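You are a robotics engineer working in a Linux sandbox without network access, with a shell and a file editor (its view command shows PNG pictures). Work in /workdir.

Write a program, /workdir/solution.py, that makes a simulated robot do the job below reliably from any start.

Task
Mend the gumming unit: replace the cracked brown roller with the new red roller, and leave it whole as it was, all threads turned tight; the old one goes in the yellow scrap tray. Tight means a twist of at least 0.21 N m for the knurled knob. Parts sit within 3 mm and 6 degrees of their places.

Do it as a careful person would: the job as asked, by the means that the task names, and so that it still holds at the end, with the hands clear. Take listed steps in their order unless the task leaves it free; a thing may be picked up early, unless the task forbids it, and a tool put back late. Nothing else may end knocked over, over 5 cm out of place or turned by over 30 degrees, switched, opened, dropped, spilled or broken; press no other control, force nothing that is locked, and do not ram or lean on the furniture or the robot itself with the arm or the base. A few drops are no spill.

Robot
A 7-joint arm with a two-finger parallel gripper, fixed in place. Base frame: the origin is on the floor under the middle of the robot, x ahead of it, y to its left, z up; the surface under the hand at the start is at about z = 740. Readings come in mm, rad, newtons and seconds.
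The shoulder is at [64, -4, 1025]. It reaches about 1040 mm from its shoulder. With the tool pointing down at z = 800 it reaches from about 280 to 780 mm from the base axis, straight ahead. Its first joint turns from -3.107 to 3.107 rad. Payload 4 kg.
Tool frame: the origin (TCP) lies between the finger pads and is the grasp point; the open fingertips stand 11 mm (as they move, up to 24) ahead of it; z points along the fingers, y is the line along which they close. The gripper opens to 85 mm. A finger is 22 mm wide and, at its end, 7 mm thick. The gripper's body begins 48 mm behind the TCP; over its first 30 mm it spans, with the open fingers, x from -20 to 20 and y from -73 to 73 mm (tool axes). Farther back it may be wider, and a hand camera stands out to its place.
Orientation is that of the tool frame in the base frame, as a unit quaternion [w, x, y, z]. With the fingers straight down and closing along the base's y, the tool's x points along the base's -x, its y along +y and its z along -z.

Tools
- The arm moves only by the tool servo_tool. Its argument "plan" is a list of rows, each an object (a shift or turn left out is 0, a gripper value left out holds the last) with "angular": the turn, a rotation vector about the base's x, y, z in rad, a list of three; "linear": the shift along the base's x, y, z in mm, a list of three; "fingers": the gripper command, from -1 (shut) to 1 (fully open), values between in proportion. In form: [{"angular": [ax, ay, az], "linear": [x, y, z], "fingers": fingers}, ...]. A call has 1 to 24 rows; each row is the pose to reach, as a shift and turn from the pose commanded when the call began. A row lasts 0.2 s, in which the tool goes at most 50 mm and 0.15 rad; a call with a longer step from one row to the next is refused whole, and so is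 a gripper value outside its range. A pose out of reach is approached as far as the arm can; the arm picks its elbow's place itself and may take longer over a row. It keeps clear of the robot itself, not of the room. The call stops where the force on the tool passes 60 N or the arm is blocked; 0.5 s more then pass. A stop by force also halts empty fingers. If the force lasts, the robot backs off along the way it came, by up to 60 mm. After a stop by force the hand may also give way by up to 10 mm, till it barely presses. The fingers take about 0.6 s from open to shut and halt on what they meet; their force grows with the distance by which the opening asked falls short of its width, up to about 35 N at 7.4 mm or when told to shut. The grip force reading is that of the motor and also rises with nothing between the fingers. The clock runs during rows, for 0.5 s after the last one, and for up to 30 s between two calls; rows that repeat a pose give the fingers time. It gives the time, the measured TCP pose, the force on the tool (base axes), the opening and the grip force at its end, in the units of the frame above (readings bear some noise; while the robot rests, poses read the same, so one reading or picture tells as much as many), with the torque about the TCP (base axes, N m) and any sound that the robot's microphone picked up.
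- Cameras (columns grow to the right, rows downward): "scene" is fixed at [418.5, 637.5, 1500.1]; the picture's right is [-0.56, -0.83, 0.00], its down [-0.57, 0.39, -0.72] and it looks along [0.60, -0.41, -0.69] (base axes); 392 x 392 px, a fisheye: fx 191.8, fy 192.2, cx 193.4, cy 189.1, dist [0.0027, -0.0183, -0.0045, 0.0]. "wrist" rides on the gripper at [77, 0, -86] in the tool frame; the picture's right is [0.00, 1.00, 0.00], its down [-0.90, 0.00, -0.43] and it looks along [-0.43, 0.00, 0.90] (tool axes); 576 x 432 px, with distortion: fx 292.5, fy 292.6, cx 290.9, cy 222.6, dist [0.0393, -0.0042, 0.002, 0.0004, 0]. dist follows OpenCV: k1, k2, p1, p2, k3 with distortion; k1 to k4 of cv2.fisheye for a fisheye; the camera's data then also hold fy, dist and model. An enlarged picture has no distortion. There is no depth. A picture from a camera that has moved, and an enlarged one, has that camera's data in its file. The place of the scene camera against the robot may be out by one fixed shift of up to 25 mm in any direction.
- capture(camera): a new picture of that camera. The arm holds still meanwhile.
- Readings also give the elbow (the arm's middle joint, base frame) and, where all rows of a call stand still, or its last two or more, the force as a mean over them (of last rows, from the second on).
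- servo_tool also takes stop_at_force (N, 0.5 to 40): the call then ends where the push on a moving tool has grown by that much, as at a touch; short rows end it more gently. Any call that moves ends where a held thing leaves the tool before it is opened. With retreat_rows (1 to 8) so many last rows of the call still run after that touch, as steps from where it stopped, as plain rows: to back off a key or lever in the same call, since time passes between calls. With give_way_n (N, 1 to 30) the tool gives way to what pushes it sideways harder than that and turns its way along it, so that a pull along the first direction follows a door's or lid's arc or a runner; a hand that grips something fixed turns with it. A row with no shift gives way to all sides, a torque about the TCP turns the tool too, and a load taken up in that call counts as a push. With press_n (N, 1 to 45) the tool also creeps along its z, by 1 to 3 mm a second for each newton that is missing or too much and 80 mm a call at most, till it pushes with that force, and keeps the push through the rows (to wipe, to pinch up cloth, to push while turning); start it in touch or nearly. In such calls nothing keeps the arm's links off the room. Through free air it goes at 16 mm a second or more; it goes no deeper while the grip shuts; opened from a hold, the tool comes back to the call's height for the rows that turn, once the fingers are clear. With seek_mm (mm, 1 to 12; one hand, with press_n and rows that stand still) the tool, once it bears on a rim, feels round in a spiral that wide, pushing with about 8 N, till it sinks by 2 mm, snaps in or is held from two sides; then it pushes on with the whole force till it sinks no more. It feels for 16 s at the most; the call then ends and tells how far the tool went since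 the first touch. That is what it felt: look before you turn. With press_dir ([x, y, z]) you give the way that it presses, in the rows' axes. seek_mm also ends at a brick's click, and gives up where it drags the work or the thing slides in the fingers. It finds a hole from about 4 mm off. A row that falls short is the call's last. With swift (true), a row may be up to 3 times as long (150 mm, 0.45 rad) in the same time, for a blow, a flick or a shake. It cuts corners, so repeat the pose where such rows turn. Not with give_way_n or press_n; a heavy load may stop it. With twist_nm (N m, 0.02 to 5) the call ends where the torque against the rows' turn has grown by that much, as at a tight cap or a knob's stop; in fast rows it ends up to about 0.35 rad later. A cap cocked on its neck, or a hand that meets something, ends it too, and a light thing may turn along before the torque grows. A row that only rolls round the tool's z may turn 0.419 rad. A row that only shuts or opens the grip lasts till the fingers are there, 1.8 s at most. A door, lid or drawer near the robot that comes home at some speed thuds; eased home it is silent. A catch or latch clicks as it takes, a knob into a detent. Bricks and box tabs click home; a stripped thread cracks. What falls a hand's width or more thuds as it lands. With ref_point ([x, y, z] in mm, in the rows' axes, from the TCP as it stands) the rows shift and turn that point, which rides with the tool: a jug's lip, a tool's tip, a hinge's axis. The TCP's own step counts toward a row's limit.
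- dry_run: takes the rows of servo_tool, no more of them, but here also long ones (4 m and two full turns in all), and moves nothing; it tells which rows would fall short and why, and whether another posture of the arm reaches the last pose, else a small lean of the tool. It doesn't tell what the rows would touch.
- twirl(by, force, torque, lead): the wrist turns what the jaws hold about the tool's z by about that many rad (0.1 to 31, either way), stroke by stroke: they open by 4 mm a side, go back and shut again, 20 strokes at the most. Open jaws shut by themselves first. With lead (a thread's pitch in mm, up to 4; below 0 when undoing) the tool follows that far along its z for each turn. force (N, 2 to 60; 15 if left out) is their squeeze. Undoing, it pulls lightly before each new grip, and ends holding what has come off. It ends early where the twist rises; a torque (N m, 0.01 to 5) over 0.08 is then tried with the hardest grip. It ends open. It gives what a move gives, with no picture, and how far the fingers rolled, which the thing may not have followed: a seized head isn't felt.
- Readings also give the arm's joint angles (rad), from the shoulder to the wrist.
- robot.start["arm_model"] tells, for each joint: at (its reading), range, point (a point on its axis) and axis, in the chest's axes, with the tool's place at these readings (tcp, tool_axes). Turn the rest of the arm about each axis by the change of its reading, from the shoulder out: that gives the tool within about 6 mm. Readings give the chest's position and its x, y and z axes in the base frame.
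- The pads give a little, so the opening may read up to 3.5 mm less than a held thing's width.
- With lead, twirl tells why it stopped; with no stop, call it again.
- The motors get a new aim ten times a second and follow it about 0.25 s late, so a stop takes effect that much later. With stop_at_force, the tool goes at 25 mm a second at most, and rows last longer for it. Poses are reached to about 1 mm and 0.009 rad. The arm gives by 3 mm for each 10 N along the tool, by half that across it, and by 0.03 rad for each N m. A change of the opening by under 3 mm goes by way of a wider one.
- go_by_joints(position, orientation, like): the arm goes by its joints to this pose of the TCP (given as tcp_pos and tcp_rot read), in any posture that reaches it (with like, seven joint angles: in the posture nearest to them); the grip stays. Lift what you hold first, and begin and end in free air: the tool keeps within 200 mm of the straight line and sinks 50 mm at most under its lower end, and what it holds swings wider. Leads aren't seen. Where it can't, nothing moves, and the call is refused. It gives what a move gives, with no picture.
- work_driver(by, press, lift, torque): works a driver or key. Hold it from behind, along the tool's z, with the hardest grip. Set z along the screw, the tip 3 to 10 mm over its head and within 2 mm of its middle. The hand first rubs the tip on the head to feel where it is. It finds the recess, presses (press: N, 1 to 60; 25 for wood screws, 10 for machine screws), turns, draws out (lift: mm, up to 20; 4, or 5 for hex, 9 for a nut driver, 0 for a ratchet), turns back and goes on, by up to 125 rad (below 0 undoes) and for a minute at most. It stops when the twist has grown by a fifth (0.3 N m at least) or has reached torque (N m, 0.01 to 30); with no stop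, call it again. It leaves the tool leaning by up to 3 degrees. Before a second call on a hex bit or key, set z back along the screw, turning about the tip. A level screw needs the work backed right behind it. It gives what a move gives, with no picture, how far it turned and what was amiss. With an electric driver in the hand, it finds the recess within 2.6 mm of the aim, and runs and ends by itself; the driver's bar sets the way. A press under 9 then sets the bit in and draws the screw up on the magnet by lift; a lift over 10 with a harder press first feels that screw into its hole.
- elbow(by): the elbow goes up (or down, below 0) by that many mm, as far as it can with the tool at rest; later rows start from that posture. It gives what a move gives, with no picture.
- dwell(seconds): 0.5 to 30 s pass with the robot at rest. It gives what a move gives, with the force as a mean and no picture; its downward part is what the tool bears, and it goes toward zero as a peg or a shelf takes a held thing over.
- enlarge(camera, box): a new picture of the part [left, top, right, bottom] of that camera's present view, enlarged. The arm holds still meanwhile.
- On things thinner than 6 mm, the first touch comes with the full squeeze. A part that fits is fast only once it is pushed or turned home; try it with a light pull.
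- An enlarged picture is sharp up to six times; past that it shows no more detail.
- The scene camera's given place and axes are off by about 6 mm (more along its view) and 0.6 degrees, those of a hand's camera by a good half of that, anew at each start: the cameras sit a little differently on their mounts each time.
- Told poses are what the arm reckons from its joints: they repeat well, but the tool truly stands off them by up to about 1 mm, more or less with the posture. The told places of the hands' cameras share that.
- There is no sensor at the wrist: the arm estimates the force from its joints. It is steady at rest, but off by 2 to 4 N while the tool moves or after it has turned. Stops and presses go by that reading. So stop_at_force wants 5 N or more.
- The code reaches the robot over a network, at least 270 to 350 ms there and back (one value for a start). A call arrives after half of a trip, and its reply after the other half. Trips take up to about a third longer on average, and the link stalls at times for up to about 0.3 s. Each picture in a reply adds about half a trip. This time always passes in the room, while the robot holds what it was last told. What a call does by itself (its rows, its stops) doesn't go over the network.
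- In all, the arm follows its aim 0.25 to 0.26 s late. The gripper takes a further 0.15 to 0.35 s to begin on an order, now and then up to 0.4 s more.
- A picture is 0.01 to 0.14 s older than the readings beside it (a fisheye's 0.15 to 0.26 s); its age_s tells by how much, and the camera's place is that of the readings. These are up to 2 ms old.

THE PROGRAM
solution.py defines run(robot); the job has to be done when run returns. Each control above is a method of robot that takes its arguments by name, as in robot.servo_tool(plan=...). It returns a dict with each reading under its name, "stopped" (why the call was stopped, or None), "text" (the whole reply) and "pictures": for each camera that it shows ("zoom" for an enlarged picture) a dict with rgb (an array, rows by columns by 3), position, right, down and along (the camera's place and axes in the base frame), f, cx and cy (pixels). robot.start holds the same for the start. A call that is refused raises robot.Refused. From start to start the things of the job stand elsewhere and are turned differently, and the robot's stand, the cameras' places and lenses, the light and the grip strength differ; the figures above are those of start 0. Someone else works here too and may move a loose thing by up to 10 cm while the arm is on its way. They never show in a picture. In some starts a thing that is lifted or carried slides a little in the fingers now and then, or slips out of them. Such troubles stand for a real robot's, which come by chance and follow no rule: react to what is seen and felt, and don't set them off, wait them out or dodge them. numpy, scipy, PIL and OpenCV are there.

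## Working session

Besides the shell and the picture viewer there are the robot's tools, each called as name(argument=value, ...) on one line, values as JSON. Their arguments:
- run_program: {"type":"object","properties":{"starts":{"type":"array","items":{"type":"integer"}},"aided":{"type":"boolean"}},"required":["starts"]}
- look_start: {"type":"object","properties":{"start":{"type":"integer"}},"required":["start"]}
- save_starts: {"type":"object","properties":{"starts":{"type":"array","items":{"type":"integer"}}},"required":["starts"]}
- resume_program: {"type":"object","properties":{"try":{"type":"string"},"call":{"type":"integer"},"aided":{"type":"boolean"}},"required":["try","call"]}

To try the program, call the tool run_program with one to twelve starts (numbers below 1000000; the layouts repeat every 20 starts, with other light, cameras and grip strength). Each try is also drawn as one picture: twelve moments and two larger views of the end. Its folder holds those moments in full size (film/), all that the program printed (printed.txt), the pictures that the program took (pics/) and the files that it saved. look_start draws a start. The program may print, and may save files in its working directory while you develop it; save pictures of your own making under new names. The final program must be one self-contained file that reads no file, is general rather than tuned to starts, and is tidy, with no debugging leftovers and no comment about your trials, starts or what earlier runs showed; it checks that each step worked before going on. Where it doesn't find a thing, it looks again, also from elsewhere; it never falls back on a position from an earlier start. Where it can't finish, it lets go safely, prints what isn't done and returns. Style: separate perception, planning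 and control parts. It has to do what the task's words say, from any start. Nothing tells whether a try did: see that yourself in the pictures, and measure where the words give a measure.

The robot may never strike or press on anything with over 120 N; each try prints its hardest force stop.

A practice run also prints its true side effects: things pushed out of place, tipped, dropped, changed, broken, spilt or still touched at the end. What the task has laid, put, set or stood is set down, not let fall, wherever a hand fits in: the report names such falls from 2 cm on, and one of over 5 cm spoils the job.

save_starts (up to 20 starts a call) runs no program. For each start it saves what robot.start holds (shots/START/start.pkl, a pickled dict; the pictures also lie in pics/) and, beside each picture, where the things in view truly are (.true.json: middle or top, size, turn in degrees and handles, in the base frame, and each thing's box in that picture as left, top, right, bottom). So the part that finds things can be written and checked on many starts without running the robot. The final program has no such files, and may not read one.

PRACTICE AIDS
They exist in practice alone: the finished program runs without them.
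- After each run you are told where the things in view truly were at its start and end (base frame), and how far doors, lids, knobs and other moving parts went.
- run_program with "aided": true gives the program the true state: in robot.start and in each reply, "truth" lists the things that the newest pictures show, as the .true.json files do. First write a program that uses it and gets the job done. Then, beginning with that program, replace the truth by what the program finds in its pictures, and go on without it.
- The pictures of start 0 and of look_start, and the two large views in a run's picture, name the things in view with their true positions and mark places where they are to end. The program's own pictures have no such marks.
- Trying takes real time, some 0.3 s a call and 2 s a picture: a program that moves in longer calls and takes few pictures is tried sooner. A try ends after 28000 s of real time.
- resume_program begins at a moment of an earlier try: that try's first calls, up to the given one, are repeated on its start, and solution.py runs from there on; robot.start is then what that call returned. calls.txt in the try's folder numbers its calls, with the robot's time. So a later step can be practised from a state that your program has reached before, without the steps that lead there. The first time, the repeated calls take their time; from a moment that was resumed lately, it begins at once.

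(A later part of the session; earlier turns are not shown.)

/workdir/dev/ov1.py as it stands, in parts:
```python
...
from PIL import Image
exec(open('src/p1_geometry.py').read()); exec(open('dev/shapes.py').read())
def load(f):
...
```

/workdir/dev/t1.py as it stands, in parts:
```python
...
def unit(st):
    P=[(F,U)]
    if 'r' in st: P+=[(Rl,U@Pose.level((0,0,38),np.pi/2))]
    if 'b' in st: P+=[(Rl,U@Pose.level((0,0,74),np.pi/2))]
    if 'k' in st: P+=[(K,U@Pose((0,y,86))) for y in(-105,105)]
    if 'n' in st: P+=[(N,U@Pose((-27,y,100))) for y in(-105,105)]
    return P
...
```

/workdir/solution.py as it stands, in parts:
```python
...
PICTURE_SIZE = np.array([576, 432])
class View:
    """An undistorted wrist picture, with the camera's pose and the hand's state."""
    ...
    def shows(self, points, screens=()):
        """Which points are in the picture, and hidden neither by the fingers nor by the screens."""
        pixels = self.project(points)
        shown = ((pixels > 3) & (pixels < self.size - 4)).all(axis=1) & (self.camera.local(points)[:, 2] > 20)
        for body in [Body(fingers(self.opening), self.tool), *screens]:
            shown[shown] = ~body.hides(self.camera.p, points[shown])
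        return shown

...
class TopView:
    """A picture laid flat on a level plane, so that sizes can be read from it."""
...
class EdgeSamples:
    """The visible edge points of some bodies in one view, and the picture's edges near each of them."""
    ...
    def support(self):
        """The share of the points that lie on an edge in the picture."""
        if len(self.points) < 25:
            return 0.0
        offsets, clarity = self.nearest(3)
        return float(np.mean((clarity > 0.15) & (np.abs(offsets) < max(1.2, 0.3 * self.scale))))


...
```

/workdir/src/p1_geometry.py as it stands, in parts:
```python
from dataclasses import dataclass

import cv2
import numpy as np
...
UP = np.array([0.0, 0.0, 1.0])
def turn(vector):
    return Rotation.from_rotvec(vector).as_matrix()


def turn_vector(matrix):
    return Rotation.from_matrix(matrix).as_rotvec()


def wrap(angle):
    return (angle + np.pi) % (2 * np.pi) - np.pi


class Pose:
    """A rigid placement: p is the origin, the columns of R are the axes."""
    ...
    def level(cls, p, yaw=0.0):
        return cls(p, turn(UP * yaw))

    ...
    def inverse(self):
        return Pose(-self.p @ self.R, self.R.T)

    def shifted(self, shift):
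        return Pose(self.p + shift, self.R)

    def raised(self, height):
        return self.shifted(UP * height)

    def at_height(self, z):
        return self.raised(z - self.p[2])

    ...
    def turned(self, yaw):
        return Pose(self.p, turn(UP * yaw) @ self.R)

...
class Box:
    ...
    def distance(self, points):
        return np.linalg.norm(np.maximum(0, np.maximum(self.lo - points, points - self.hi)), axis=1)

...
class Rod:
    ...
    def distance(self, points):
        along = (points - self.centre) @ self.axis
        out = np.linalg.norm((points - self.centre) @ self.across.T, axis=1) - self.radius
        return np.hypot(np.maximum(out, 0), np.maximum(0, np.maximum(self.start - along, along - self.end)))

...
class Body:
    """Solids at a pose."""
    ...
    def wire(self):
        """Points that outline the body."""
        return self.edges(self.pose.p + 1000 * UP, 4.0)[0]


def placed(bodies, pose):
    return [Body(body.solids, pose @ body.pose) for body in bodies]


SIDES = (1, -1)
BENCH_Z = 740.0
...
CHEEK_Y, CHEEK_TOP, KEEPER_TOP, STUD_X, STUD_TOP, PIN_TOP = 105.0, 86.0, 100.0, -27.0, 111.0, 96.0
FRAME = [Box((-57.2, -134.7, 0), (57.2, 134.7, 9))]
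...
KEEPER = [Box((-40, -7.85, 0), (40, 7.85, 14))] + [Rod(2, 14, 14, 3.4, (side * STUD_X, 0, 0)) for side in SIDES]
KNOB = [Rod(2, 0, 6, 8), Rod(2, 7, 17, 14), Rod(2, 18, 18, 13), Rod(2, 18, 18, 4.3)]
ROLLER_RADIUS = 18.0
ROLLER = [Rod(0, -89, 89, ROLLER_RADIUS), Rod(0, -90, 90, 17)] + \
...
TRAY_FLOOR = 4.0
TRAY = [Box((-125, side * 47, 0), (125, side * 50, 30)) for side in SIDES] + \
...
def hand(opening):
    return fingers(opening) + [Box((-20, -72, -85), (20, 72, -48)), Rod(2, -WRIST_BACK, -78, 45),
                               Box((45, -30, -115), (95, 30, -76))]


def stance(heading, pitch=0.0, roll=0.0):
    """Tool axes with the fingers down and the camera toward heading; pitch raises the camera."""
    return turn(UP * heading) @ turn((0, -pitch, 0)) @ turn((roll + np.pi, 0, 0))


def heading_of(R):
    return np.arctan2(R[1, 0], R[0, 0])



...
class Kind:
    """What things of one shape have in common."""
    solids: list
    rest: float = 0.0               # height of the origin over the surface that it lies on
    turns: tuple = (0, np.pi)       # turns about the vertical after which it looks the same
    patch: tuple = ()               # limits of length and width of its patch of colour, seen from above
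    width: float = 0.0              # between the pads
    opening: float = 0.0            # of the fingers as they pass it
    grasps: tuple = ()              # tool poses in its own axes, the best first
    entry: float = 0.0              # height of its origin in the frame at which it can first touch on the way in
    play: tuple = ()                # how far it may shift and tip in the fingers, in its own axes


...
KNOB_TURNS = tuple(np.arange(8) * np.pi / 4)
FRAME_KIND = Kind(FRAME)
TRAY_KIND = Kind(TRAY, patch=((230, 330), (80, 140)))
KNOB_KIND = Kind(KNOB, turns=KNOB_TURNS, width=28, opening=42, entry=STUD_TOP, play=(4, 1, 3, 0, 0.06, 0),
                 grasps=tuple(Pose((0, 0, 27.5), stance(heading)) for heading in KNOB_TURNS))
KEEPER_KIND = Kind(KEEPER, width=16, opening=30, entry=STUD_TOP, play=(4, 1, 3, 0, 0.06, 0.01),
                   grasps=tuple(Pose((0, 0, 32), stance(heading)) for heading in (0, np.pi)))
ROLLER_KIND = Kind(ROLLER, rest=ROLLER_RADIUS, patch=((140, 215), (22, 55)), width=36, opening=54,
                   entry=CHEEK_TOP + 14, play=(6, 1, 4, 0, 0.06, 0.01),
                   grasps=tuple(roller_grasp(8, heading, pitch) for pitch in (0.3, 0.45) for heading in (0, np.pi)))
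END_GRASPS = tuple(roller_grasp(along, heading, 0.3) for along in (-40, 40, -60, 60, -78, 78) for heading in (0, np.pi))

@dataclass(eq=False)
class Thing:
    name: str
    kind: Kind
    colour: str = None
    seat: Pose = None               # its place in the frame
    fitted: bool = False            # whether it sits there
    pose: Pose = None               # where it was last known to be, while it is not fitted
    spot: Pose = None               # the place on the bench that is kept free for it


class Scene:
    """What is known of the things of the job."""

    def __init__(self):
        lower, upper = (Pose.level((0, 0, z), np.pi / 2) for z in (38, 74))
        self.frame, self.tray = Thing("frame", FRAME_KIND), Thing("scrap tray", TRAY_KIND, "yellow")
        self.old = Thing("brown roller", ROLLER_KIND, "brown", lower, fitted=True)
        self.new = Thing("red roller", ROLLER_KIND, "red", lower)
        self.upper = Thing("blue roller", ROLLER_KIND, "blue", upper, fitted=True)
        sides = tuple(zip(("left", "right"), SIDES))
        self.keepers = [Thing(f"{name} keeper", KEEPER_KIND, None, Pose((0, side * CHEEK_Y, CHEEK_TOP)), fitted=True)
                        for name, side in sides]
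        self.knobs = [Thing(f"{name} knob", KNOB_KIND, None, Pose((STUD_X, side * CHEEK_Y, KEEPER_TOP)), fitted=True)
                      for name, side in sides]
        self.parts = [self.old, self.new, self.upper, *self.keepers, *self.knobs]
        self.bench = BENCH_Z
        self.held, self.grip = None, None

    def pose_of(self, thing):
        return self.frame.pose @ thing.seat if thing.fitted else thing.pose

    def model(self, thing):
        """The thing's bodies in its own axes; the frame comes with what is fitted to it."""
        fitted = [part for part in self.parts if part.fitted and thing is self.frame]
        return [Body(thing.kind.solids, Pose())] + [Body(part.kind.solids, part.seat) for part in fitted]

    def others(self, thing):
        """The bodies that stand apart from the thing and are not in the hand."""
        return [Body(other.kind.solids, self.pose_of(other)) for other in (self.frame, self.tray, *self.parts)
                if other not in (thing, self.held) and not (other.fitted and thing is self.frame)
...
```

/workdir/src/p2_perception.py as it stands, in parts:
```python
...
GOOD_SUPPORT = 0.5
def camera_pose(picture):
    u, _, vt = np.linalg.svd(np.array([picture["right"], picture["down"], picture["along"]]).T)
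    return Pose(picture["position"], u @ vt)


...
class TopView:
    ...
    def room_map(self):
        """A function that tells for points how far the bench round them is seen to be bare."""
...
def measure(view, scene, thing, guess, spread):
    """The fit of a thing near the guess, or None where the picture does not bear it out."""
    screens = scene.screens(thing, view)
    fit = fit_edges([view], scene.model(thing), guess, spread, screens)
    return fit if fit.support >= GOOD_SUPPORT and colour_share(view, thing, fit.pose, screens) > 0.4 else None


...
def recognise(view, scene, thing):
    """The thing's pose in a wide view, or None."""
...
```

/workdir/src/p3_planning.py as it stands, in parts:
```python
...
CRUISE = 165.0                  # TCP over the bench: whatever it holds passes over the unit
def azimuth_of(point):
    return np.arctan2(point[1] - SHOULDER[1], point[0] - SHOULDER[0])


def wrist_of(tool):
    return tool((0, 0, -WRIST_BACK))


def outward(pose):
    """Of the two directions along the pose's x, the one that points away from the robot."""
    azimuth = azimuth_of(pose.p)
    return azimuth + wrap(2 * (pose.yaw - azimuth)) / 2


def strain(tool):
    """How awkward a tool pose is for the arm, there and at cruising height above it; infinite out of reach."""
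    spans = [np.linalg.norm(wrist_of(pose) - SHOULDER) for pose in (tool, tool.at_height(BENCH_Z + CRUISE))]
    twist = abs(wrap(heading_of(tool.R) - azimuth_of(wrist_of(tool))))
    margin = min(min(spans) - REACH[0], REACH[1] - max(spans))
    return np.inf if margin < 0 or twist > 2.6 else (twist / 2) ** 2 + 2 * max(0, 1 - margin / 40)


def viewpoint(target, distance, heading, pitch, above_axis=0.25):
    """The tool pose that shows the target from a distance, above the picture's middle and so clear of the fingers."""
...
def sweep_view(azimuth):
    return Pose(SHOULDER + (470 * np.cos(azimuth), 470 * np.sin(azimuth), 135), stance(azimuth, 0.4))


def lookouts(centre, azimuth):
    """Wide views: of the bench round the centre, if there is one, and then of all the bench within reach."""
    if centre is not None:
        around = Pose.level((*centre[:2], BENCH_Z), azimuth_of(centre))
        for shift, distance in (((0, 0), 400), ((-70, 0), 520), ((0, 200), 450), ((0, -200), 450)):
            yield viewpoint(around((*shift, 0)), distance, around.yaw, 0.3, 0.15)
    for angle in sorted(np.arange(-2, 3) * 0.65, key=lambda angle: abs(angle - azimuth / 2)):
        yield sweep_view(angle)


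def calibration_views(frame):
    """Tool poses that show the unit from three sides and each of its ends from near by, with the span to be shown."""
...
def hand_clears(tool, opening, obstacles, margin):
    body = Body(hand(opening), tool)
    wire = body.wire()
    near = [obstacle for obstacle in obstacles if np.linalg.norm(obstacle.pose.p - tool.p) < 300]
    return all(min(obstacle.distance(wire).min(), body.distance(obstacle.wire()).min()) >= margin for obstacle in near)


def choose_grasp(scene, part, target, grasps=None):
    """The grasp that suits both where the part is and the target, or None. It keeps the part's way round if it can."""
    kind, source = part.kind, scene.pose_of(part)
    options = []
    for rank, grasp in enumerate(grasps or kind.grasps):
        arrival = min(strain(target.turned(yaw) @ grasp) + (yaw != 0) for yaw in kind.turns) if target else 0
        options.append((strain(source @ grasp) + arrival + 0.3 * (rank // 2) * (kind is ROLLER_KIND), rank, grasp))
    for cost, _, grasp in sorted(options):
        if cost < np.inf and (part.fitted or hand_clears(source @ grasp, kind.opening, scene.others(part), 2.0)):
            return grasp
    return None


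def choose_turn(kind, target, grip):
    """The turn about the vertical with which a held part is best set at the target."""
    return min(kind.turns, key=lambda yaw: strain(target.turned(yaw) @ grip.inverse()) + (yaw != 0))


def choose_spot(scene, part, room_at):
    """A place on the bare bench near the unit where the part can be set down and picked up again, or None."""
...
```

```bash
cd /workdir; python3 - <<'E'
s=open('src/p1_geometry.py').read()
s=s.replace("from dataclasses import dataclass\n","from dataclasses import dataclass\nfrom functools import partial\n")
a=s.index("@dataclass(eq=False)\nclass Thing")
s=s[:a]+'''@dataclass(eq=False)
class Thing:
    name: str
    kind: Kind
    colour: str = None
    seat: Pose = None               # where it belongs in the frame
    place: Pose = None              # where it is in the frame, while it is there
    pose: Pose = None               # where it was last known to be, while it is not
    spot: Pose = None               # the place on the bench that is kept free for it


class Scene:
    """What is known of the things of the job."""

    def __init__(self):
        lower, upper = (Pose.level((0, 0, z), np.pi / 2) for z in (38, 74))
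        self.frame, self.tray = Thing("frame", FRAME_KIND), Thing("scrap tray", TRAY_KIND, "yellow")
        self.old = Thing("brown roller", ROLLER_KIND, "brown", lower)
        self.new = Thing("red roller", ROLLER_KIND, "red", lower)
        self.upper = Thing("blue roller", ROLLER_KIND, "blue", upper)
        self.keepers, self.knobs = [], []
        for name, side in zip(("left", "right"), SIDES):
            self.keepers.append(Thing(f"{name} keeper", KEEPER_KIND, seat=Pose((0, side * CHEEK_Y, CHEEK_TOP))))
            self.knobs.append(Thing(f"{name} knob", KNOB_KIND, seat=Pose((STUD_X, side * CHEEK_Y, KEEPER_TOP))))
        self.parts = [self.old, self.new, self.upper, *self.keepers, *self.knobs]
        for part in self.parts:
            part.place = None if part is self.new else part.seat
        self.bench = BENCH_Z
        self.held, self.grip = None, None       # the part in the hand, and its pose in the tool's axes

    def pose_of(self, thing):
        return self.frame.pose @ thing.place if thing.place and self.frame.pose else thing.pose

    def model(self, thing):
        """The thing's bodies in its own axes; the frame comes with the parts that are in it."""
        inside = [part for part in self.parts if part.place and thing is self.frame]
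        return [Body(thing.kind.solids, Pose())] + [Body(part.kind.solids, part.place) for part in inside]

    def others(self, thing):
        """The bodies that stand apart from the thing and are not in the hand."""
        return [Body(other.kind.solids, self.pose_of(other)) for other in (self.frame, self.tray, *self.parts)
                if other not in (thing, self.held) and not (other.place and thing is self.frame) and self.pose_of(other)]

    def screens(self, thing, view):
        """The bodies that can hide the thing."""
        if thing is self.held:
            return []
        return self.others(thing) + ([Body(self.held.kind.solids, view.tool @ self.grip)] if self.held else [])
'''
open('src/p1_geometry.py','w').write(s)
s=open('src/p3_planning.py').read()
s=s.replace("part.fitted or","part.place or")
s=s.replace('''def choose_turn(''','''def choose_pull(scene, part):
    """For a roller that is hemmed in: a grasp near its end, and the shift that brings its middle there; or None."""
    obstacles = scene.others(part)
    for grasp in sorted(END_GRASPS, key=lambda grasp: abs(grasp.p[0]) + 10 * strain(part.pose @ grasp)):
        shift = part.pose.R[:, 0] * (grasp.p[0] + 30 * np.sign(grasp.p[0]))
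        tools = [part.pose.shifted(shift * share) @ grasp for share in (0, 0.5, 1)]
        outline = Body(part.kind.solids, part.pose.shifted(shift)).wire()
        if all(strain(tool) < np.inf and hand_clears(tool, part.kind.opening, obstacles, 2.0) for tool in tools) \\
                and all(body.distance(outline).min() > 1 for body in obstacles):
            return grasp, shift
    return None


def choose_turn(''')
s=s.replace("def choose_grasp(scene, part, target, grasps=None):","def choose_grasp(scene, part, target):").replace("enumerate(grasps or kind.grasps)","enumerate(kind.grasps)")
open('src/p3_planning.py','w').write(s)
E
cat > src/p4_control.py <<'E'


# ======================================================================================
# Control: moving the arm and pointing its camera
# ======================================================================================

STILL = np.zeros(3)


class Trouble(Exception):
    """A step did not work."""


class Arm:
    """Absolute moves on top of the robot's relative ones."""

    def __init__(self, robot):
        self.robot, self.reading = robot, robot.start
        self.aim, self.aim_samples = self.pose, 1
        self.load = 0.0     # the opening at which it holds a part

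    @property
    def pose(self):
        w, x, y, z = self.reading["tcp_rot"]
        return Pose(self.reading["tcp_pos"], Rotation.from_quat([x, y, z, w]).as_matrix())

    @property
    def opening(self):
        return self.reading["gripper_width"]

    @property
    def wrist_joint(self):
        return self.reading["joint angles"][6]

    def forget_aim(self):
        self.aim, self.aim_samples = self.pose, 1

    def servo(self, steps, **options):
        """Runs steps of (shift, turn, opening or None) from the present aim; tells whether they ran to the end."""
        plan = [{"linear": [float(v) for v in shift], "angular": [float(v) for v in angle]} for shift, angle, _ in steps]
        for row, (_, _, opening) in zip(plan, steps):
            if opening is not None:
                row["fingers"] = float(np.clip(opening / 42.5 - 1, -1, 1))
        self.reading = self.robot.servo_tool(plan=plan, **options)
        shift, angle, _ = steps[-1]
        goal = Pose(self.aim.p + shift, turn(angle) @ self.aim.R)
        stopped = self.reading["stopped"]
        arrived = not stopped and np.linalg.norm(goal.p - self.pose.p) < 5 and \
            np.linalg.norm(turn_vector(goal.R @ self.pose.R.T)) < 0.05
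        if arrived:
            self.aim = goal
        elif stopped and "row's line" in stopped and np.linalg.norm(shift) > 0 and np.linalg.norm(angle) < 0.02:
            line = shift / np.linalg.norm(shift)
            self.aim = self.aim.shifted(line * ((self.pose.p - self.aim.p) @ line))
        else:
            self.forget_aim()
        if self.opening < self.load - 6:
            raise Trouble("it slipped out of the fingers")
        return arrived

    def move(self, goal, step=45.0, opening=None, settle=0, **options):
        """A straight move, turning the way round that the wrist allows; tells whether it arrived."""
        start = self.aim
        free = azimuth_of(wrist_of(goal)) - azimuth_of(wrist_of(start)) - self.wrist_joint
        swing = free + wrap(heading_of(goal.R) - heading_of(start.R) - free)
        lean = turn_vector(turn(-UP * swing) @ goal.R @ start.R.T)
        turning = abs(swing) + np.linalg.norm(lean)
        count = int(np.ceil(max(np.linalg.norm(goal.p - start.p) / step, turning / 0.14, 1)))
        path = [Pose(start.p + t * (goal.p - start.p), turn(UP * swing * t) @ turn(lean * t) @ start.R)
                for t in np.linspace(0, 1, count + 1)[1:]] + [goal] * settle
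        rows = 20 if turning > 2.8 else 24
        for first in range(0, len(path), rows):
            steps = [(pose.p - self.aim.p, turn_vector(pose.R @ self.aim.R.T), opening)
                     for pose in path[first:first + rows]]
            if not self.servo(steps, **options):
                return False
        return True

    def fly(self, goal, opening=None, step=45.0, settle=2):
        """A move through free air. There the readings also tell where the aim really is."""
        if not self.move(goal, step, opening, settle):
            raise Trouble(f"the arm did not reach {goal.p.round()} ({self.reading['stopped']})")
        if settle:
            self.aim_samples += 1
            gain = 1 / min(self.aim_samples, 3)
            self.aim = Pose(self.aim.p + gain * (self.pose.p - self.aim.p),
                            turn(gain * turn_vector(self.pose.R @ self.aim.R.T)) @ self.aim.R)

    def rise(self):
        if self.aim.p[2] < BENCH_Z + CRUISE - 4:
            self.fly(self.aim.at_height(BENCH_Z + CRUISE), step=30, settle=0)

    def travel(self, goal, opening=None):
        """Up to cruising height, across, and down to the goal."""
        self.rise()
        if goal.p[2] < BENCH_Z + CRUISE - 4:
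            self.fly(goal.at_height(BENCH_Z + CRUISE), opening, settle=0)
        self.fly(goal, opening)

    def feel(self, goal, force, step, near=0.0):
        """A slow move that ends at a touch; gives the distance left. A touch farther off than near is tried again."""
        left = np.inf
        for _ in range(4):
            if self.move(goal, step, stop_at_force=force):
                return 0.0
            before, left = left, float(np.linalg.norm(goal.p - self.pose.p))
            if left < near or before - left < 1.0:
                break
        return left

    def grip(self, opening):
        self.load = 0.0
        self.servo([(STILL, STILL, opening)] * 2)

    def roll(self, angle, **options):
        """Turns the upright tool about its axis, anticlockwise from above; tells whether it went all the way."""
        angles = np.linspace(0, angle, int(abs(angle) / 0.41) + 2)[1:]
        return self.servo([(STILL, self.aim.R[:, 2] * -a, None) for a in angles], **options)

    def regrip(self, point, wrist_joint, opening):
        """Opens, takes the TCP to the point, winds the wrist to that joint angle and shuts again."""
        self.load = 0.0
        shift, axis, angle = point - self.aim.p, -self.aim.R[:, 2], wrist_joint - self.wrist_joint
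        turns = [axis * a for a in np.linspace(0, angle, int(abs(angle) / 0.41) + 2)]
        self.servo([(STILL, STILL, opening)] + [(shift, vector, opening) for vector in turns + turns[-1:]]
                   + [(shift, turns[-1], 0)] * 2)

    def twirl(self, angle, torque):
        """Tightens what is between the fingers; gives how far they rolled and whether they met that torque."""
        self.load = 0.0
        self.reading = self.robot.twirl(by=angle, force=30, torque=torque, lead=THREAD_PITCH)
        self.forget_aim()
        return abs(float(self.reading["fingers rolled"])), "torque asked" in (self.reading["stopped"] or "")

    def unwind(self, goal):
        """Goes to the goal with the elbow up and the wrist in the middle of its range."""
        x, y, z, w = (float(v) for v in Rotation.from_matrix(goal.R).as_quat())
        like = [float(azimuth_of(goal.p)), 0.3, 0.0, 1.5, 0.0, 1.2, 0.0]
        for _ in range(2):
            try:
                self.reading = self.robot.go_by_joints(position=goal.p.tolist(), orientation=[w, x, y, z], like=like)
                return self.forget_aim()
            except self.robot.Refused:
                self.fly(goal)


class Eyes:
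    """Points the wrist camera, and keeps the scene up to date with what it shows."""

    def __init__(self, arm, scene):
        self.arm, self.scene = arm, scene
        lens = arm.robot.start["pictures"]["wrist"]
        self.focal, self.centre = lens["f"], np.array([lens["cx"], lens["cy"]])
        self.told_mount, self.mount_error = arm.pose.inverse() @ camera_pose(lens), Pose()

    def shoot(self, points=None, margin=0.0):
        """A picture, enlarged to what it shows of the points and a margin round them."""
        low, high = np.zeros(2), PICTURE_SIZE
        if points is not None:
            local = (self.arm.pose @ self.told_mount @ self.mount_error).local(points)
            depth = np.maximum(local[:, 2:], 30)
            pixels, rim = self.centre + self.focal * local[:, :2] / depth, self.focal * margin / depth
            low, high = (np.clip(v, 0, PICTURE_SIZE) for v in ((pixels - rim).min(0), (pixels + rim).max(0)))
            size = PICTURE_SIZE * np.clip(((high - low) / PICTURE_SIZE).max(), 0.22, 1)
            low = np.clip((low + high - size) / 2, 0, PICTURE_SIZE - size)
            high = low + size
        box = [int(round(v)) for v in (*low, *high)]
        picture = self.arm.robot.enlarge(camera="wrist", box=box)["pictures"]["zoom"]
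        told = camera_pose(picture)
        return View(picture, told @ self.mount_error, told @ self.told_mount.inverse(), self.arm.opening)

    def outline(self, thing, around=None, span=np.inf):
        """Points on the thing as it is thought to be, within a span of some point."""
        points = np.vstack([body.wire() for body in placed(self.scene.model(thing), self.scene.pose_of(thing))])
        return points if around is None else points[np.linalg.norm((points - around)[:, :2], axis=1) < span]

    def shoot_seat(self, part):
        """A picture of a part's seat, and of the part in the hand above it."""
        scene = self.scene
        points = self.outline(scene.frame, scene.frame.pose(part.seat.p), 200 if part.kind is ROLLER_KIND else 90)
        if scene.held:
            points = np.vstack([points, Body(part.kind.solids, self.arm.pose @ scene.grip).wire()])
        return self.shoot(points, 8)

    def update(self, view, thing):
        """Corrects the pose of a thing that is about where it is thought to be; tells whether it is."""
        scene = self.scene
        if thing is scene.held:
            fit = measure(view, scene, thing, view.tool @ scene.grip, thing.kind.play)
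            if fit:
                scene.grip = view.tool.inverse() @ fit.pose
        elif thing.place:
            fit = measure(view, scene, thing, scene.pose_of(thing), (3, 2, 2, 0, 0, 0))
            if fit:
                thing.place = scene.frame.pose.inverse() @ fit.pose
        else:
            fit = measure(view, scene, thing, thing.pose, thing.kind.doubt)
            if fit:
                thing.pose = fit.pose
        return bool(fit)

    def follow(self, thing):
        """Looks at a thing from where the hand is; gives the thing that was not in its place, if any."""
        if thing.place:
            view = self.shoot_seat(thing)
            return next((lost for lost in (self.scene.frame, thing) if not self.update(view, lost)), None)
        return None if self.update(self.shoot(self.outline(thing), 14), thing) else thing

    def search(self, thing, first=None):
        """Looks for a thing from one place after another; gives the view that showed it."""
        scene = self.scene
        thing.pose, thing.place = scene.pose_of(thing), None
        known = thing.pose or scene.frame.pose
        tools = lookouts(known.p if known else None, azimuth_of(self.arm.aim.p))
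        for tool in [first, *tools] if first else tools:
            self.arm.travel(tool, None if scene.held else 85)
            view = self.shoot()
            pose = recognise(view, scene, thing)
            if pose:
                thing.pose = pose
                return view
        raise Trouble(f"the {thing.name} is nowhere to be seen")

    def calibrate(self):
        """Finds the camera's true place on the hand, and the unit's on the bench, from views all round the unit."""
        scene = self.scene
        views = []
        for tool, target, span in calibration_views(scene.frame.pose):
            self.arm.travel(tool)
            views.append(self.shoot(self.outline(scene.frame, target, span), 14))
        model, pose, error = scene.model(scene.frame), scene.frame.pose.at_height(BENCH_Z), self.mount_error
        for share in (1, 0.3):
            fit = fit_edges(views, model, pose, share * np.array((9, 9, 1.5, 0, 0, 0.02)),
                            mount_spread=share * np.array((5, 5, 10, 0.012, 0.012, 0.012)))
            pose, error = fit.pose, error @ fit.mount_shift
            for view in views:
                view.camera = view.camera @ fit.mount_shift
        if min(EdgeSamples(view, placed(model, pose), ()).support() for view in views) < GOOD_SUPPORT:
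            raise Trouble("the views of the unit do not agree")
        scene.frame.pose, scene.bench, self.mount_error = pose, pose.p[2], error

    def survey(self):
        """Looks over the unit and the bench before it; gives the map of the room there."""
        scene = self.scene
        self.arm.travel(survey_view(scene.frame.pose), None if scene.held else 85)
        view = self.shoot()
        if not measure(view, scene, scene.frame, scene.frame.pose, (3, 3, 3, 0, 0, 0.01)):
            self.search(scene.frame, survey_view(scene.frame.pose))
            self.arm.travel(survey_view(scene.frame.pose))
            view = self.shoot()
        return TopView(view, scene.bench, scene.screens(scene.frame, view) if scene.held else ()).room_map()
E
cat > src/p5_job.py <<'E'


# ======================================================================================
# Control: the job, step by step
# ======================================================================================

STROKE = 4.7                    # rad per grip on a knob
TIGHT = 0.36                    # N m asked for: the wrist's estimate of the twist is rough
NUDGES = ((0, 0), (0, 0), (1, 0), (-1, 0), (0, 1), (0, -1))     # mm, for each try at a seat


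class Job:
    def __init__(self, robot):
        self.arm, self.scene = Arm(robot), Scene()
        self.eyes = Eyes(self.arm, self.scene)

    # ---- picking up

    def home_in(self, part, grasp):
        """Brings the open hand just over the grasp, looking on the way; tells whether the part was where expected."""
        scene, cruise = self.scene, BENCH_Z + CRUISE
        low = (scene.pose_of(part) @ grasp).p[2] + 44
        for z in (cruise, low) if low < cruise - 25 else (max(low, cruise),):
            tool = (scene.pose_of(part) @ grasp).at_height(z)
            if z < cruise - 4:
                self.arm.fly(self.arm.aim.shifted(np.r_[(tool.p - self.arm.aim.p)[:2], 0]), settle=0)
                self.arm.fly(tool)
            else:
                self.arm.travel(tool, part.kind.opening)
            lost = self.eyes.follow(part)
            if lost:
                self.eyes.search(lost)
                return False
        return True

    def close_on(self, part, grasp):
        arm, kind = self.arm, part.kind
        tool = self.scene.pose_of(part) @ grasp
        arm.fly(tool.at_height(arm.aim.p[2]), settle=0)
        left = arm.feel(tool, force=7, step=5, near=3)
        if left > 4:
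            raise Trouble("the fingers met something on the way down")
        if left:
            arm.move(arm.aim.raised(1.5))
        arm.grip(0)
        if not kind.width - 4.5 < arm.opening < kind.width + 2.5:
            raise Trouble(f"the fingers shut to {arm.opening} mm, not on the part")
        return grasp.raised(arm.aim.p[2] - tool.p[2]).inverse()

    def pull_free(self, part):
        """Draws a roller along its axis out of a place too narrow for a grasp at its middle."""
        pull = part.kind is ROLLER_KIND and choose_pull(self.scene, part)
        if not pull:
            raise Trouble("there is no room for the hand")
        grasp, shift = pull
        if self.home_in(part, grasp):
            grip = self.close_on(part, grasp)
            self.arm.feel(self.arm.aim.shifted(shift + 1.0 * UP), force=15, step=5)
            pose = self.arm.aim @ grip
            part.pose = Pose.level(pose.p, pose.yaw).at_height(part.pose.p[2])
            self.arm.grip(part.kind.opening)

    def take(self, part, target):
        """Picks a part up, in a way that suits the target, and lifts it to cruising height."""
        arm, scene = self.arm, self.scene
        for _ in range(5):
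            grasp = choose_grasp(scene, part, target)
            if grasp is None:
                self.pull_free(part)
            elif self.home_in(part, grasp):
                break
        else:
            raise Trouble("it is never where it was seen")
        grip = self.close_on(part, grasp)
        if part.place and part.kind is KNOB_KIND:
            self.unscrew(part)
            grip = Pose(grip.p, stance(0).T)
        way_out = max(part.kind.entry - part.place.p[2], 0) + 6 if part.place else 8
        start, arm.load = arm.aim, arm.opening
        scene.held, scene.grip = part, grip
        if arm.feel(start.raised(way_out), force=12, step=4) > 1:
            arm.move(start, step=3)
            scene.held = None
            raise Trouble("it does not come free")
        part.place = None
        arm.rise()

    # ---- setting down

    def align(self, part, base, place):
        """Brings the held part over a place on the base (frame, tray or bench); gives the part's goal."""
        arm, scene, eyes = self.arm, self.scene, self.eyes

        def goal():
            return (base.pose @ place if base else place).turned(yaw)

        yaw = 0
        yaw = choose_turn(part.kind, goal(), scene.grip)
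        for _ in range(5):
            hover = (goal() @ scene.grip.inverse()).at_height(BENCH_Z + CRUISE)
            arm.travel(hover)
            if base is scene.frame:
                view = eyes.shoot_seat(part)
            else:
                points = Body(part.kind.solids, arm.pose @ scene.grip).wire()
                view = eyes.shoot(np.vstack([points, eyes.outline(base)]) if base else points, 12)
            if not eyes.update(view, part) and base is scene.frame:
                raise Trouble("it has shifted too far in the fingers")
            if base and not eyes.update(view, base):
                eyes.search(base)
                continue
            better = goal() @ scene.grip.inverse()
            if np.linalg.norm((better.p - hover.p)[:2]) < 2.5 and np.linalg.norm(turn_vector(better.R @ hover.R.T)) < 0.04:
                return goal()
        raise Trouble("it does not keep still")

    def lower(self, goal, clearance):
        """Lowers the held part, feeling its way from a clearance over the goal; gives the height at which it bears."""
        arm = self.arm
        tool = goal @ self.scene.grip.inverse()
        arm.fly(tool.at_height(arm.aim.p[2]), settle=0)
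        if arm.aim.p[2] > tool.p[2] + clearance:
            arm.fly(tool.raised(clearance), step=25)
        if not arm.feel(tool.raised(-7), force=5, step=1.6, near=9):
            raise Trouble("there is nothing under it")
        return arm.pose.p[2] - tool.p[2]

    def let_go(self):
        scene, part = self.scene, self.scene.held
        pose = self.arm.pose @ scene.grip
        self.arm.grip(part.kind.opening)
        part.pose, scene.held = Pose.level(pose.p, pose.yaw), None

    def set_down(self, part, base, place):
        """Sets the held part on the bench or in the tray, and looks whether it stays."""
        goal = self.align(part, base, place)
        if self.lower(goal, clearance=36 if base else 12) > 4.5:
            part.spot = None
            raise Trouble("something lies in its way")
        self.let_go()
        part.pose = part.pose.at_height(goal.p[2])
        self.arm.fly(self.arm.aim.raised(20), step=10, settle=0)
        self.arm.travel(self.arm.aim.at_height(BENCH_Z + CRUISE))
        if self.eyes.follow(part):
            self.eyes.search(part)

    def insert(self, part):
        """Lowers the held part into its seat; a knob comes to rest on the start of its thread."""
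        scene = self.scene
        place = part.seat.raised(THREAD_LENGTH if part.kind is KNOB_KIND else 0)
        for nudge in NUDGES:
            goal = self.align(part, scene.frame, place).shifted(scene.frame.pose.R[:, :2] @ nudge)
            if self.lower(goal, clearance=part.kind.entry - place.p[2] + 4) < 2.5:
                return
            self.arm.feel(self.arm.aim.at_height((goal @ scene.grip.inverse()).p[2] + part.kind.entry - place.p[2] + 4),
                          force=12, step=4)
        raise Trouble("it does not go into its seat")

    # ---- knobs

    def turn_knob(self, centre, strokes, direction):
        """Turns the knob under the TCP's place centre up (1) or down (-1); gives the TCP's place after that."""
        arm = self.arm
        for _ in range(strokes):
            arm.regrip(centre, -direction * STROKE / 2, KNOB_KIND.opening)
            if not KNOB_KIND.width - 4.5 < arm.opening < KNOB_KIND.width + 2.5:
                raise Trouble("the knob is not between the fingers")
            if not arm.roll(direction * STROKE, **({"twist_nm": 0.45} if direction < 0 else {})):
                break
            centre = centre + UP * direction * THREAD_PITCH * STROKE / (2 * np.pi)
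        return centre

    def unscrew(self, knob):
        """Undoes the gripped knob until a light pull lifts it."""
        arm = self.arm
        centre = arm.aim.p
        top = centre + UP * max(0, THREAD_LENGTH - (knob.place.p[2] - knob.seat.p[2]))
        strokes = int(np.ceil(((top - centre)[2] / THREAD_PITCH + 0.6) * 2 * np.pi / STROKE))
        for _ in range(4):
            centre = self.turn_knob(centre, strokes, 1)
            if arm.feel(arm.aim.at_height(top[2] + 4), force=6, step=1.5) == 0:
                return
            centre, strokes = top - UP * 2, 3
        raise Trouble("it does not come off its thread")

    def screw_home(self, knob):
        """Runs the gripped knob down its thread and tightens it."""
        arm, scene = self.arm, self.scene
        centre = scene.frame.pose(knob.place.p + KNOB_KIND.grasps[0].p)
        turns = (knob.place.p[2] - knob.seat.p[2]) / THREAD_PITCH
        centre = self.turn_knob(centre, int((turns - 0.5) * 2 * np.pi / STROKE), -1)
        arm.grip(KNOB_KIND.opening)
        arm.roll(-arm.wrist_joint)
        arm.fly(Pose(centre, stance(heading_of(arm.aim.R))), settle=0)
        met_before = False
        for _ in range(6):
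            rolled, met = arm.twirl(2 * np.pi, TIGHT)
            if met and met_before and rolled < 1.0:
                knob.place = knob.seat
                return
            met_before = met
        raise Trouble("it does not come tight")

    # ---- steps

    def prepare(self):
        arm, scene, eyes = self.arm, self.scene, self.eyes
        start = sweep_view(np.clip(azimuth_of(arm.aim.p), -1.3, 1.3))
        arm.fly(arm.aim.at_height(start.p[2]), opening=85, settle=0)
        arm.unwind(start)
        eyes.search(scene.frame, start)
        eyes.calibrate()
        for thing in (scene.new, scene.tray):
            eyes.search(thing, survey_view(scene.frame.pose))
        if not choose_grasp(scene, scene.new, None):
            self.pull_free(scene.new)
        room = eyes.survey()
        for part in (scene.upper, *scene.keepers, *scene.knobs):
            part.spot = choose_spot(scene, part, room)

    def park(self, part):
        """Takes a part out of the unit and lays it on the bench."""
        part.spot = choose_spot(self.scene, part, self.eyes.survey())
        if part.spot is None:
            raise Trouble("there is no room for it on the bench")
        if self.scene.held is not part:
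            self.take(part, part.spot)
        self.set_down(part, None, part.spot)
        part.spot = None

    def scrap(self):
        scene, part = self.scene, self.scene.old
        place = Pose((0, 0, TRAY_FLOOR + ROLLER_RADIUS))
        if scene.held is not part:
            self.take(part, scene.tray.pose @ place)
        self.set_down(part, scene.tray, place)
        self.check_scrapped()

    def check_scrapped(self):
        ends = self.scene.tray.pose.local(self.scene.old.pose([(-111, 0, 0), (111, 0, 0)]))
        if (np.abs(ends) > (134, 42, 32)).any():
            raise Trouble("it is not lying in the tray")

    def fit(self, part):
        """Puts a part in its seat, and checks that it sits there."""
        arm, scene = self.arm, self.scene
        if scene.held is not part and not (part.place and part.kind is KNOB_KIND):
            self.take(part, scene.frame.pose @ part.seat)
        if scene.held is part:
            self.insert(part)
            self.let_go()
            part.place = part.seat.raised(THREAD_LENGTH if part.kind is KNOB_KIND else 0)
        elif self.home_in(part, grasp := choose_grasp(scene, part, None)):
            self.close_on(part, grasp)
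        else:
            raise Trouble("it has been moved")
        if part.kind is KNOB_KIND:
            self.screw_home(part)
        arm.fly(arm.aim.raised(20), step=10, settle=0)
        self.check_seated(part, (scene.pose_of(part) @ choose_grasp(scene, part, None)).raised(44))

    def check_seated(self, part, tool):
        self.arm.travel(tool.at_height(max(tool.p[2], BENCH_Z + CRUISE)))
        for _ in range(2):
            lost = self.eyes.follow(part)
            if lost:
                self.eyes.search(lost)
            if lost is not self.scene.frame:
                break
        limit = (2.5, 2.8, 1.5) if part.kind is KNOB_KIND else (2.5, 2.8, 2.5)
        if lost or (np.abs(part.place.p - part.seat.p) > limit).any():
            raise Trouble("it does not sit in its place")

    def steps(self):
        scene = self.scene
        outer = (*scene.knobs, *scene.keepers, scene.upper)
        return [("find the unit, the red roller and the tray", self.prepare),
                *((f"take off the {part.name}", partial(self.park, part)) for part in outer),
                ("put the brown roller in the scrap tray", self.scrap),
                *((f"fit the {part.name}", partial(self.fit, part)) for part in (scene.new, *outer[::-1]))]

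    # ---- when a step goes wrong

    def recover(self):
        """Gets the hand back into free air, and notes a part that it has lost."""
        arm, scene = self.arm, self.scene
        if scene.held and arm.opening < scene.held.kind.width - 6:
            pose = arm.pose @ scene.grip
            scene.held.pose = Pose.level(pose.p, pose.yaw).at_height(scene.bench + scene.held.kind.rest)
            scene.held, arm.load = None, 0.0
        if not scene.held:
            arm.grip(max(arm.opening + 12, 30))
        arm.rise()

    def attempt(self, name, step):
        """Tries a step a few times; tells whether it was done."""
        for _ in range(5):
            try:
                step()
                return True
            except (Trouble, self.arm.robot.Refused) as trouble:
                print(f"{name}: {trouble}")
                self.recover()
        return False

    def withdraw(self):
        if self.scene.held:
            self.attempt("lay down what is held", partial(self.park, self.scene.held))
        self.arm.rise()
        self.arm.move(self.arm.aim.at_height(BENCH_Z + 300))


def run(robot):
    job = Job(robot)
    steps = job.steps()
    while steps and job.attempt(*steps[0]):
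        steps.pop(0)
    job.withdraw()
    print("Not done: " + "; ".join(name for name, _ in steps) if steps else "The unit is mended.")
E
python3 - <<'E'
s=open('/workdir/src/p1_geometry.py').read()
s=s.replace("ROLLER_RADIUS = 18.0","THREAD_PITCH, THREAD_LENGTH = 1.0, 6.0\nROLLER_RADIUS = 18.0")
s=s.replace("    patch: tuple = ()  ","    doubt: tuple = ()               # how far off a pose from an earlier look may be, along and about its axes\n    patch: tuple = ()  ")
s=s.replace("FRAME_KIND = Kind(FRAME)","FRAME_KIND = Kind(FRAME, doubt=(5, 5, 1, 0, 0, 0.03))").replace("Kind(TRAY, patch","Kind(TRAY, doubt=(8, 8, 1, 0, 0, 0.04), patch")
s=s.replace("Kind(KNOB, turns=KNOB_TURNS, width=28, opening=42, entry=STUD_TOP, play=(4, 1, 3, 0, 0.06, 0),\n                 grasps","Kind(KNOB, turns=KNOB_TURNS, doubt=(5, 5, 0.7, 0, 0, 0), width=28, opening=42, entry=STUD_TOP,\n                 play=(4, 1, 3, 0, 0.06, 0), grasps")
s=s.replace("Kind(KEEPER, width=16, opening=30, entry=STUD_TOP, play=(4, 1, 3, 0, 0.06, 0.01),\n                   grasps","Kind(KEEPER, doubt=(5, 5, 0.7, 0, 0, 0.06), width=16, opening=30, entry=STUD_TOP,\n                   play=(4, 1, 3, 0, 0.06, 0.01), grasps")
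s=s.replace("Kind(ROLLER, rest=ROLLER_RADIUS, patch=((140, 215), (22, 55)), width=36, opening=54,\n                   entry","Kind(ROLLER, rest=ROLLER_RADIUS, doubt=(8, 8, 4, 0, 0, 0.04), patch=((140, 215), (22, 55)),\n                   width=36, opening=54, entry")
open('/workdir/src/p1_geometry.py','w').write(s)
s=open('/workdir/src/p3_planning.py').read()
s=s.replace("def lookouts(","""def survey_view(frame):
    return viewpoint(Pose.level(frame.p, outward(frame))((-50, 0, 0)), 520, outward(frame), 0.3, 0.12)


def lookouts(""")
open('/workdir/src/p3_planning.py','w').write(s)
E
cat > dev/tail.py <<'E'


# ---- development logging
import pickle as _pk, time as _tm, os as _os
np.set_printoptions(precision=2,suppress=True,linewidth=200)
_L=open('log.txt','w'); _V=[]; _T=[0.0]; _truth=[[]]
def _log(*a): _L.write('%6.1f '%_T[0]+' '.join(map(str,a))+'\n'); _L.flush()
def _ps(p): return '%s r%s'%(p.p.round(2),(turn_vector(p.R)*1000).round(0))
class _R:
    def __init__(s,r): s.r=r; s.start=r.start; s.Refused=r.Refused
    def __getattr__(s,n):
        def f(**k):
            try: o=getattr(s.r,n)(**k)
            except s.Refused as e: _log('REFUSED',n,e); raise
            if 'truth' in o: _truth[0]=o['truth']
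            if 'time' in o:
                _T[0]=o['time']
                ex=[x for x in o['text'].split('\n') if x.split(':')[0] not in('time','tcp_pos','tcp_rot','force','moment','gripper_width','grasp_force','joint angles','elbow','chest position','chest axes',"joints allow a turn about the tool's z of") and 'mean force' not in x]
                last=k['plan'][-1] if 'plan' in k else {}
                _log('  >',n[:5],len(k.get('plan',[])),np.round(last.get('linear',[]),1),np.round(last.get('angular',[]),2),{a:b for a,b in k.items() if a in('stop_at_force','twist_nm')} or '','->',o['tcp_pos'],'F',o['force'],'Mz',o['moment'][2],'w',o['gripper_width'],'j3/7',o['joint angles'][2],o['joint angles'][6],[x[:150] for x in ex] or '')
            return o
        return f
_View0=View.__init__
def _vi(s,picture,camera,tool,opening):
    _View0(s,picture,camera,tool,opening); s.id=len(_V)
    _V.append(dict(jpg=cv2.imencode('.jpg',np.asarray(picture['rgb'])[...,::-1],[1,97])[1],f=s.focal,cx=s.centre[0],cy=s.centre[1],cam=(camera.p,camera.R),tool=(tool.p,tool.R),opening=opening,t=_T[0],fits=[],truth=_truth[0]))
View.__init__=_vi
_fit0=fit_edges; _names={id(FRAME):'FRAME',id(ROLLER):'ROLLER',id(KEEPER):'KEEPER',id(KNOB):'KNOB',id(TRAY):'TRAY'}
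def fit_edges(views,model,guess,spread,screens=(),mount_spread=(0,)*6):
    f=_fit0(views,model,guess,spread,screens,mount_spread); B=lambda bs:[(_names[id(b.solids)],b.pose.p,b.pose.R) for b in bs]
    _V[views[0].id]['fits'].append(dict(model=B(model),guess=(guess.p,guess.R),spread=spread,screens=B(screens),pose=(f.pose.p,f.pose.R),support=f.support))
    _log('  fit v%d'%views[0].id,_names[id(model[0].solids)],'sup %.2f'%f.support,'at',f.pose.p,'yaw %.3f'%f.pose.yaw,'d',_ps(guess.inverse()@f.pose),('mount '+_ps(f.mount_shift)) if any(mount_spread) else '')
    return f
def _wrap(cls,name):
    g=getattr(cls,name)
    def f(s,*a,**k):
        _log(name.upper(),*[x.name if isinstance(x,Thing) else x for x in a if isinstance(x,(Thing,str))])
        try: o=g(s,*a,**k)
        except Trouble as e: _log('TROUBLE in',name,e); raise
        if name=='lower': _log('GAP %.2f'%o)
        if name=='align': _log('GRIP',_ps(s.scene.grip.inverse()),'aim-pose',_ps(s.arm.aim.inverse()@s.arm.pose))
        if name=='check_seated': _log('SEATED',a[0].name,a[0].place.p-a[0].seat.p)
        return o
    setattr(cls,name,f)
for _n in ('attempt','take','pull_free','align','lower','insert','unscrew','screw_home','check_seated','recover'): _wrap(Job,_n)
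for _n in ('search','calibrate','survey'): _wrap(Eyes,_n)
_run0=run
def run(robot):
    try: _run0(_R(robot))
    finally: _pk.dump(_V,open('views.pkl','wb'))
E
cat > build.sh <<'E'
#!/bin/sh
cd /workdir; cat src/p[0-5]*.py > solution.py
[ "$1" = dev ] && cat dev/tail.py >> solution.py
python3 -m py_compile solution.py && wc -l solution.py
E
chmod +x build.sh; ./build.sh dev; python3 -m pyflakes solution.py 2>&1 | head
```

```text
1355 solution.py
python3.13: No module named pyflakes
```

run_program(starts=[4], aided=true)

```text
start 4: the program ran to its end; ended at 439 s after 168 calls; force stops 0; side effects: none; picture: runs/018_start4/film.png
truly, at the start (base frame, mm): red roller middle [644.0, -346.0, 764.0], turned -25.0 degrees; blue roller middle [580.0, -90.0, 814.0], turned -90.0 degrees; bearing keeper middle [580.0, 15.0, 833.0], turned -90.0 degrees; bearing keeper middle [580.0, -195.0, 833.0], turned -90.0 degrees; knurled knob middle [553.0, 15.0, 849.0], turned -90.0 degrees; knurled knob middle [553.0, -195.0, 849.0], turned -90.0 degrees; cracked brown roller middle [580.0, -90.0, 778.0], turned -90.0 degrees; scrap top [640.0, 250.0, 744.0], turned -90.0 degrees; roller frame middle [580.0, -90.0, 796.0], turned -90.0 degrees
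truly, at the end (base frame, mm): red roller middle [644.0, -346.0, 764.0], turned -25.0 degrees; blue roller middle [430.0, -90.0, 758.0], turned -90.0 degrees; bearing keeper middle [428.0, 69.0, 747.0], turned -90.0 degrees; bearing keeper middle [430.0, -252.0, 747.0], turned -90.0 degrees; knurled knob middle [429.0, 128.0, 749.0], turned -2.0 degrees; knurled knob middle [430.0, -311.0, 749.0], turned 20.0 degrees; cracked brown roller middle [580.0, -90.0, 778.0], turned -90.0 degrees; scrap top [640.0, 250.0, 744.0], turned -90.0 degrees; roller frame middle [580.0, -90.0, 796.0], turned -90.0 degrees; roller leaflet middle [893.0, -63.0, 873.0], turned -83.0 degrees; roller cradle middle [661.0, -384.0, 755.0], turned 2.0 degrees
put the brown roller in the scrap tray: there is no room for the hand
put the brown roller in the scrap tray: there is no room for the hand
put the brown roller in the scrap tray: there is no room for the hand
put the brown roller in the scrap tray: there is no room for the hand
put the brown roller in the scrap tray: there is no room for the hand
Not done: put the brown roller in the scrap tray; fit the red roller; fit the blue roller; fit the right keeper; fit the left keeper; fit the right knob; fit the left knob
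```

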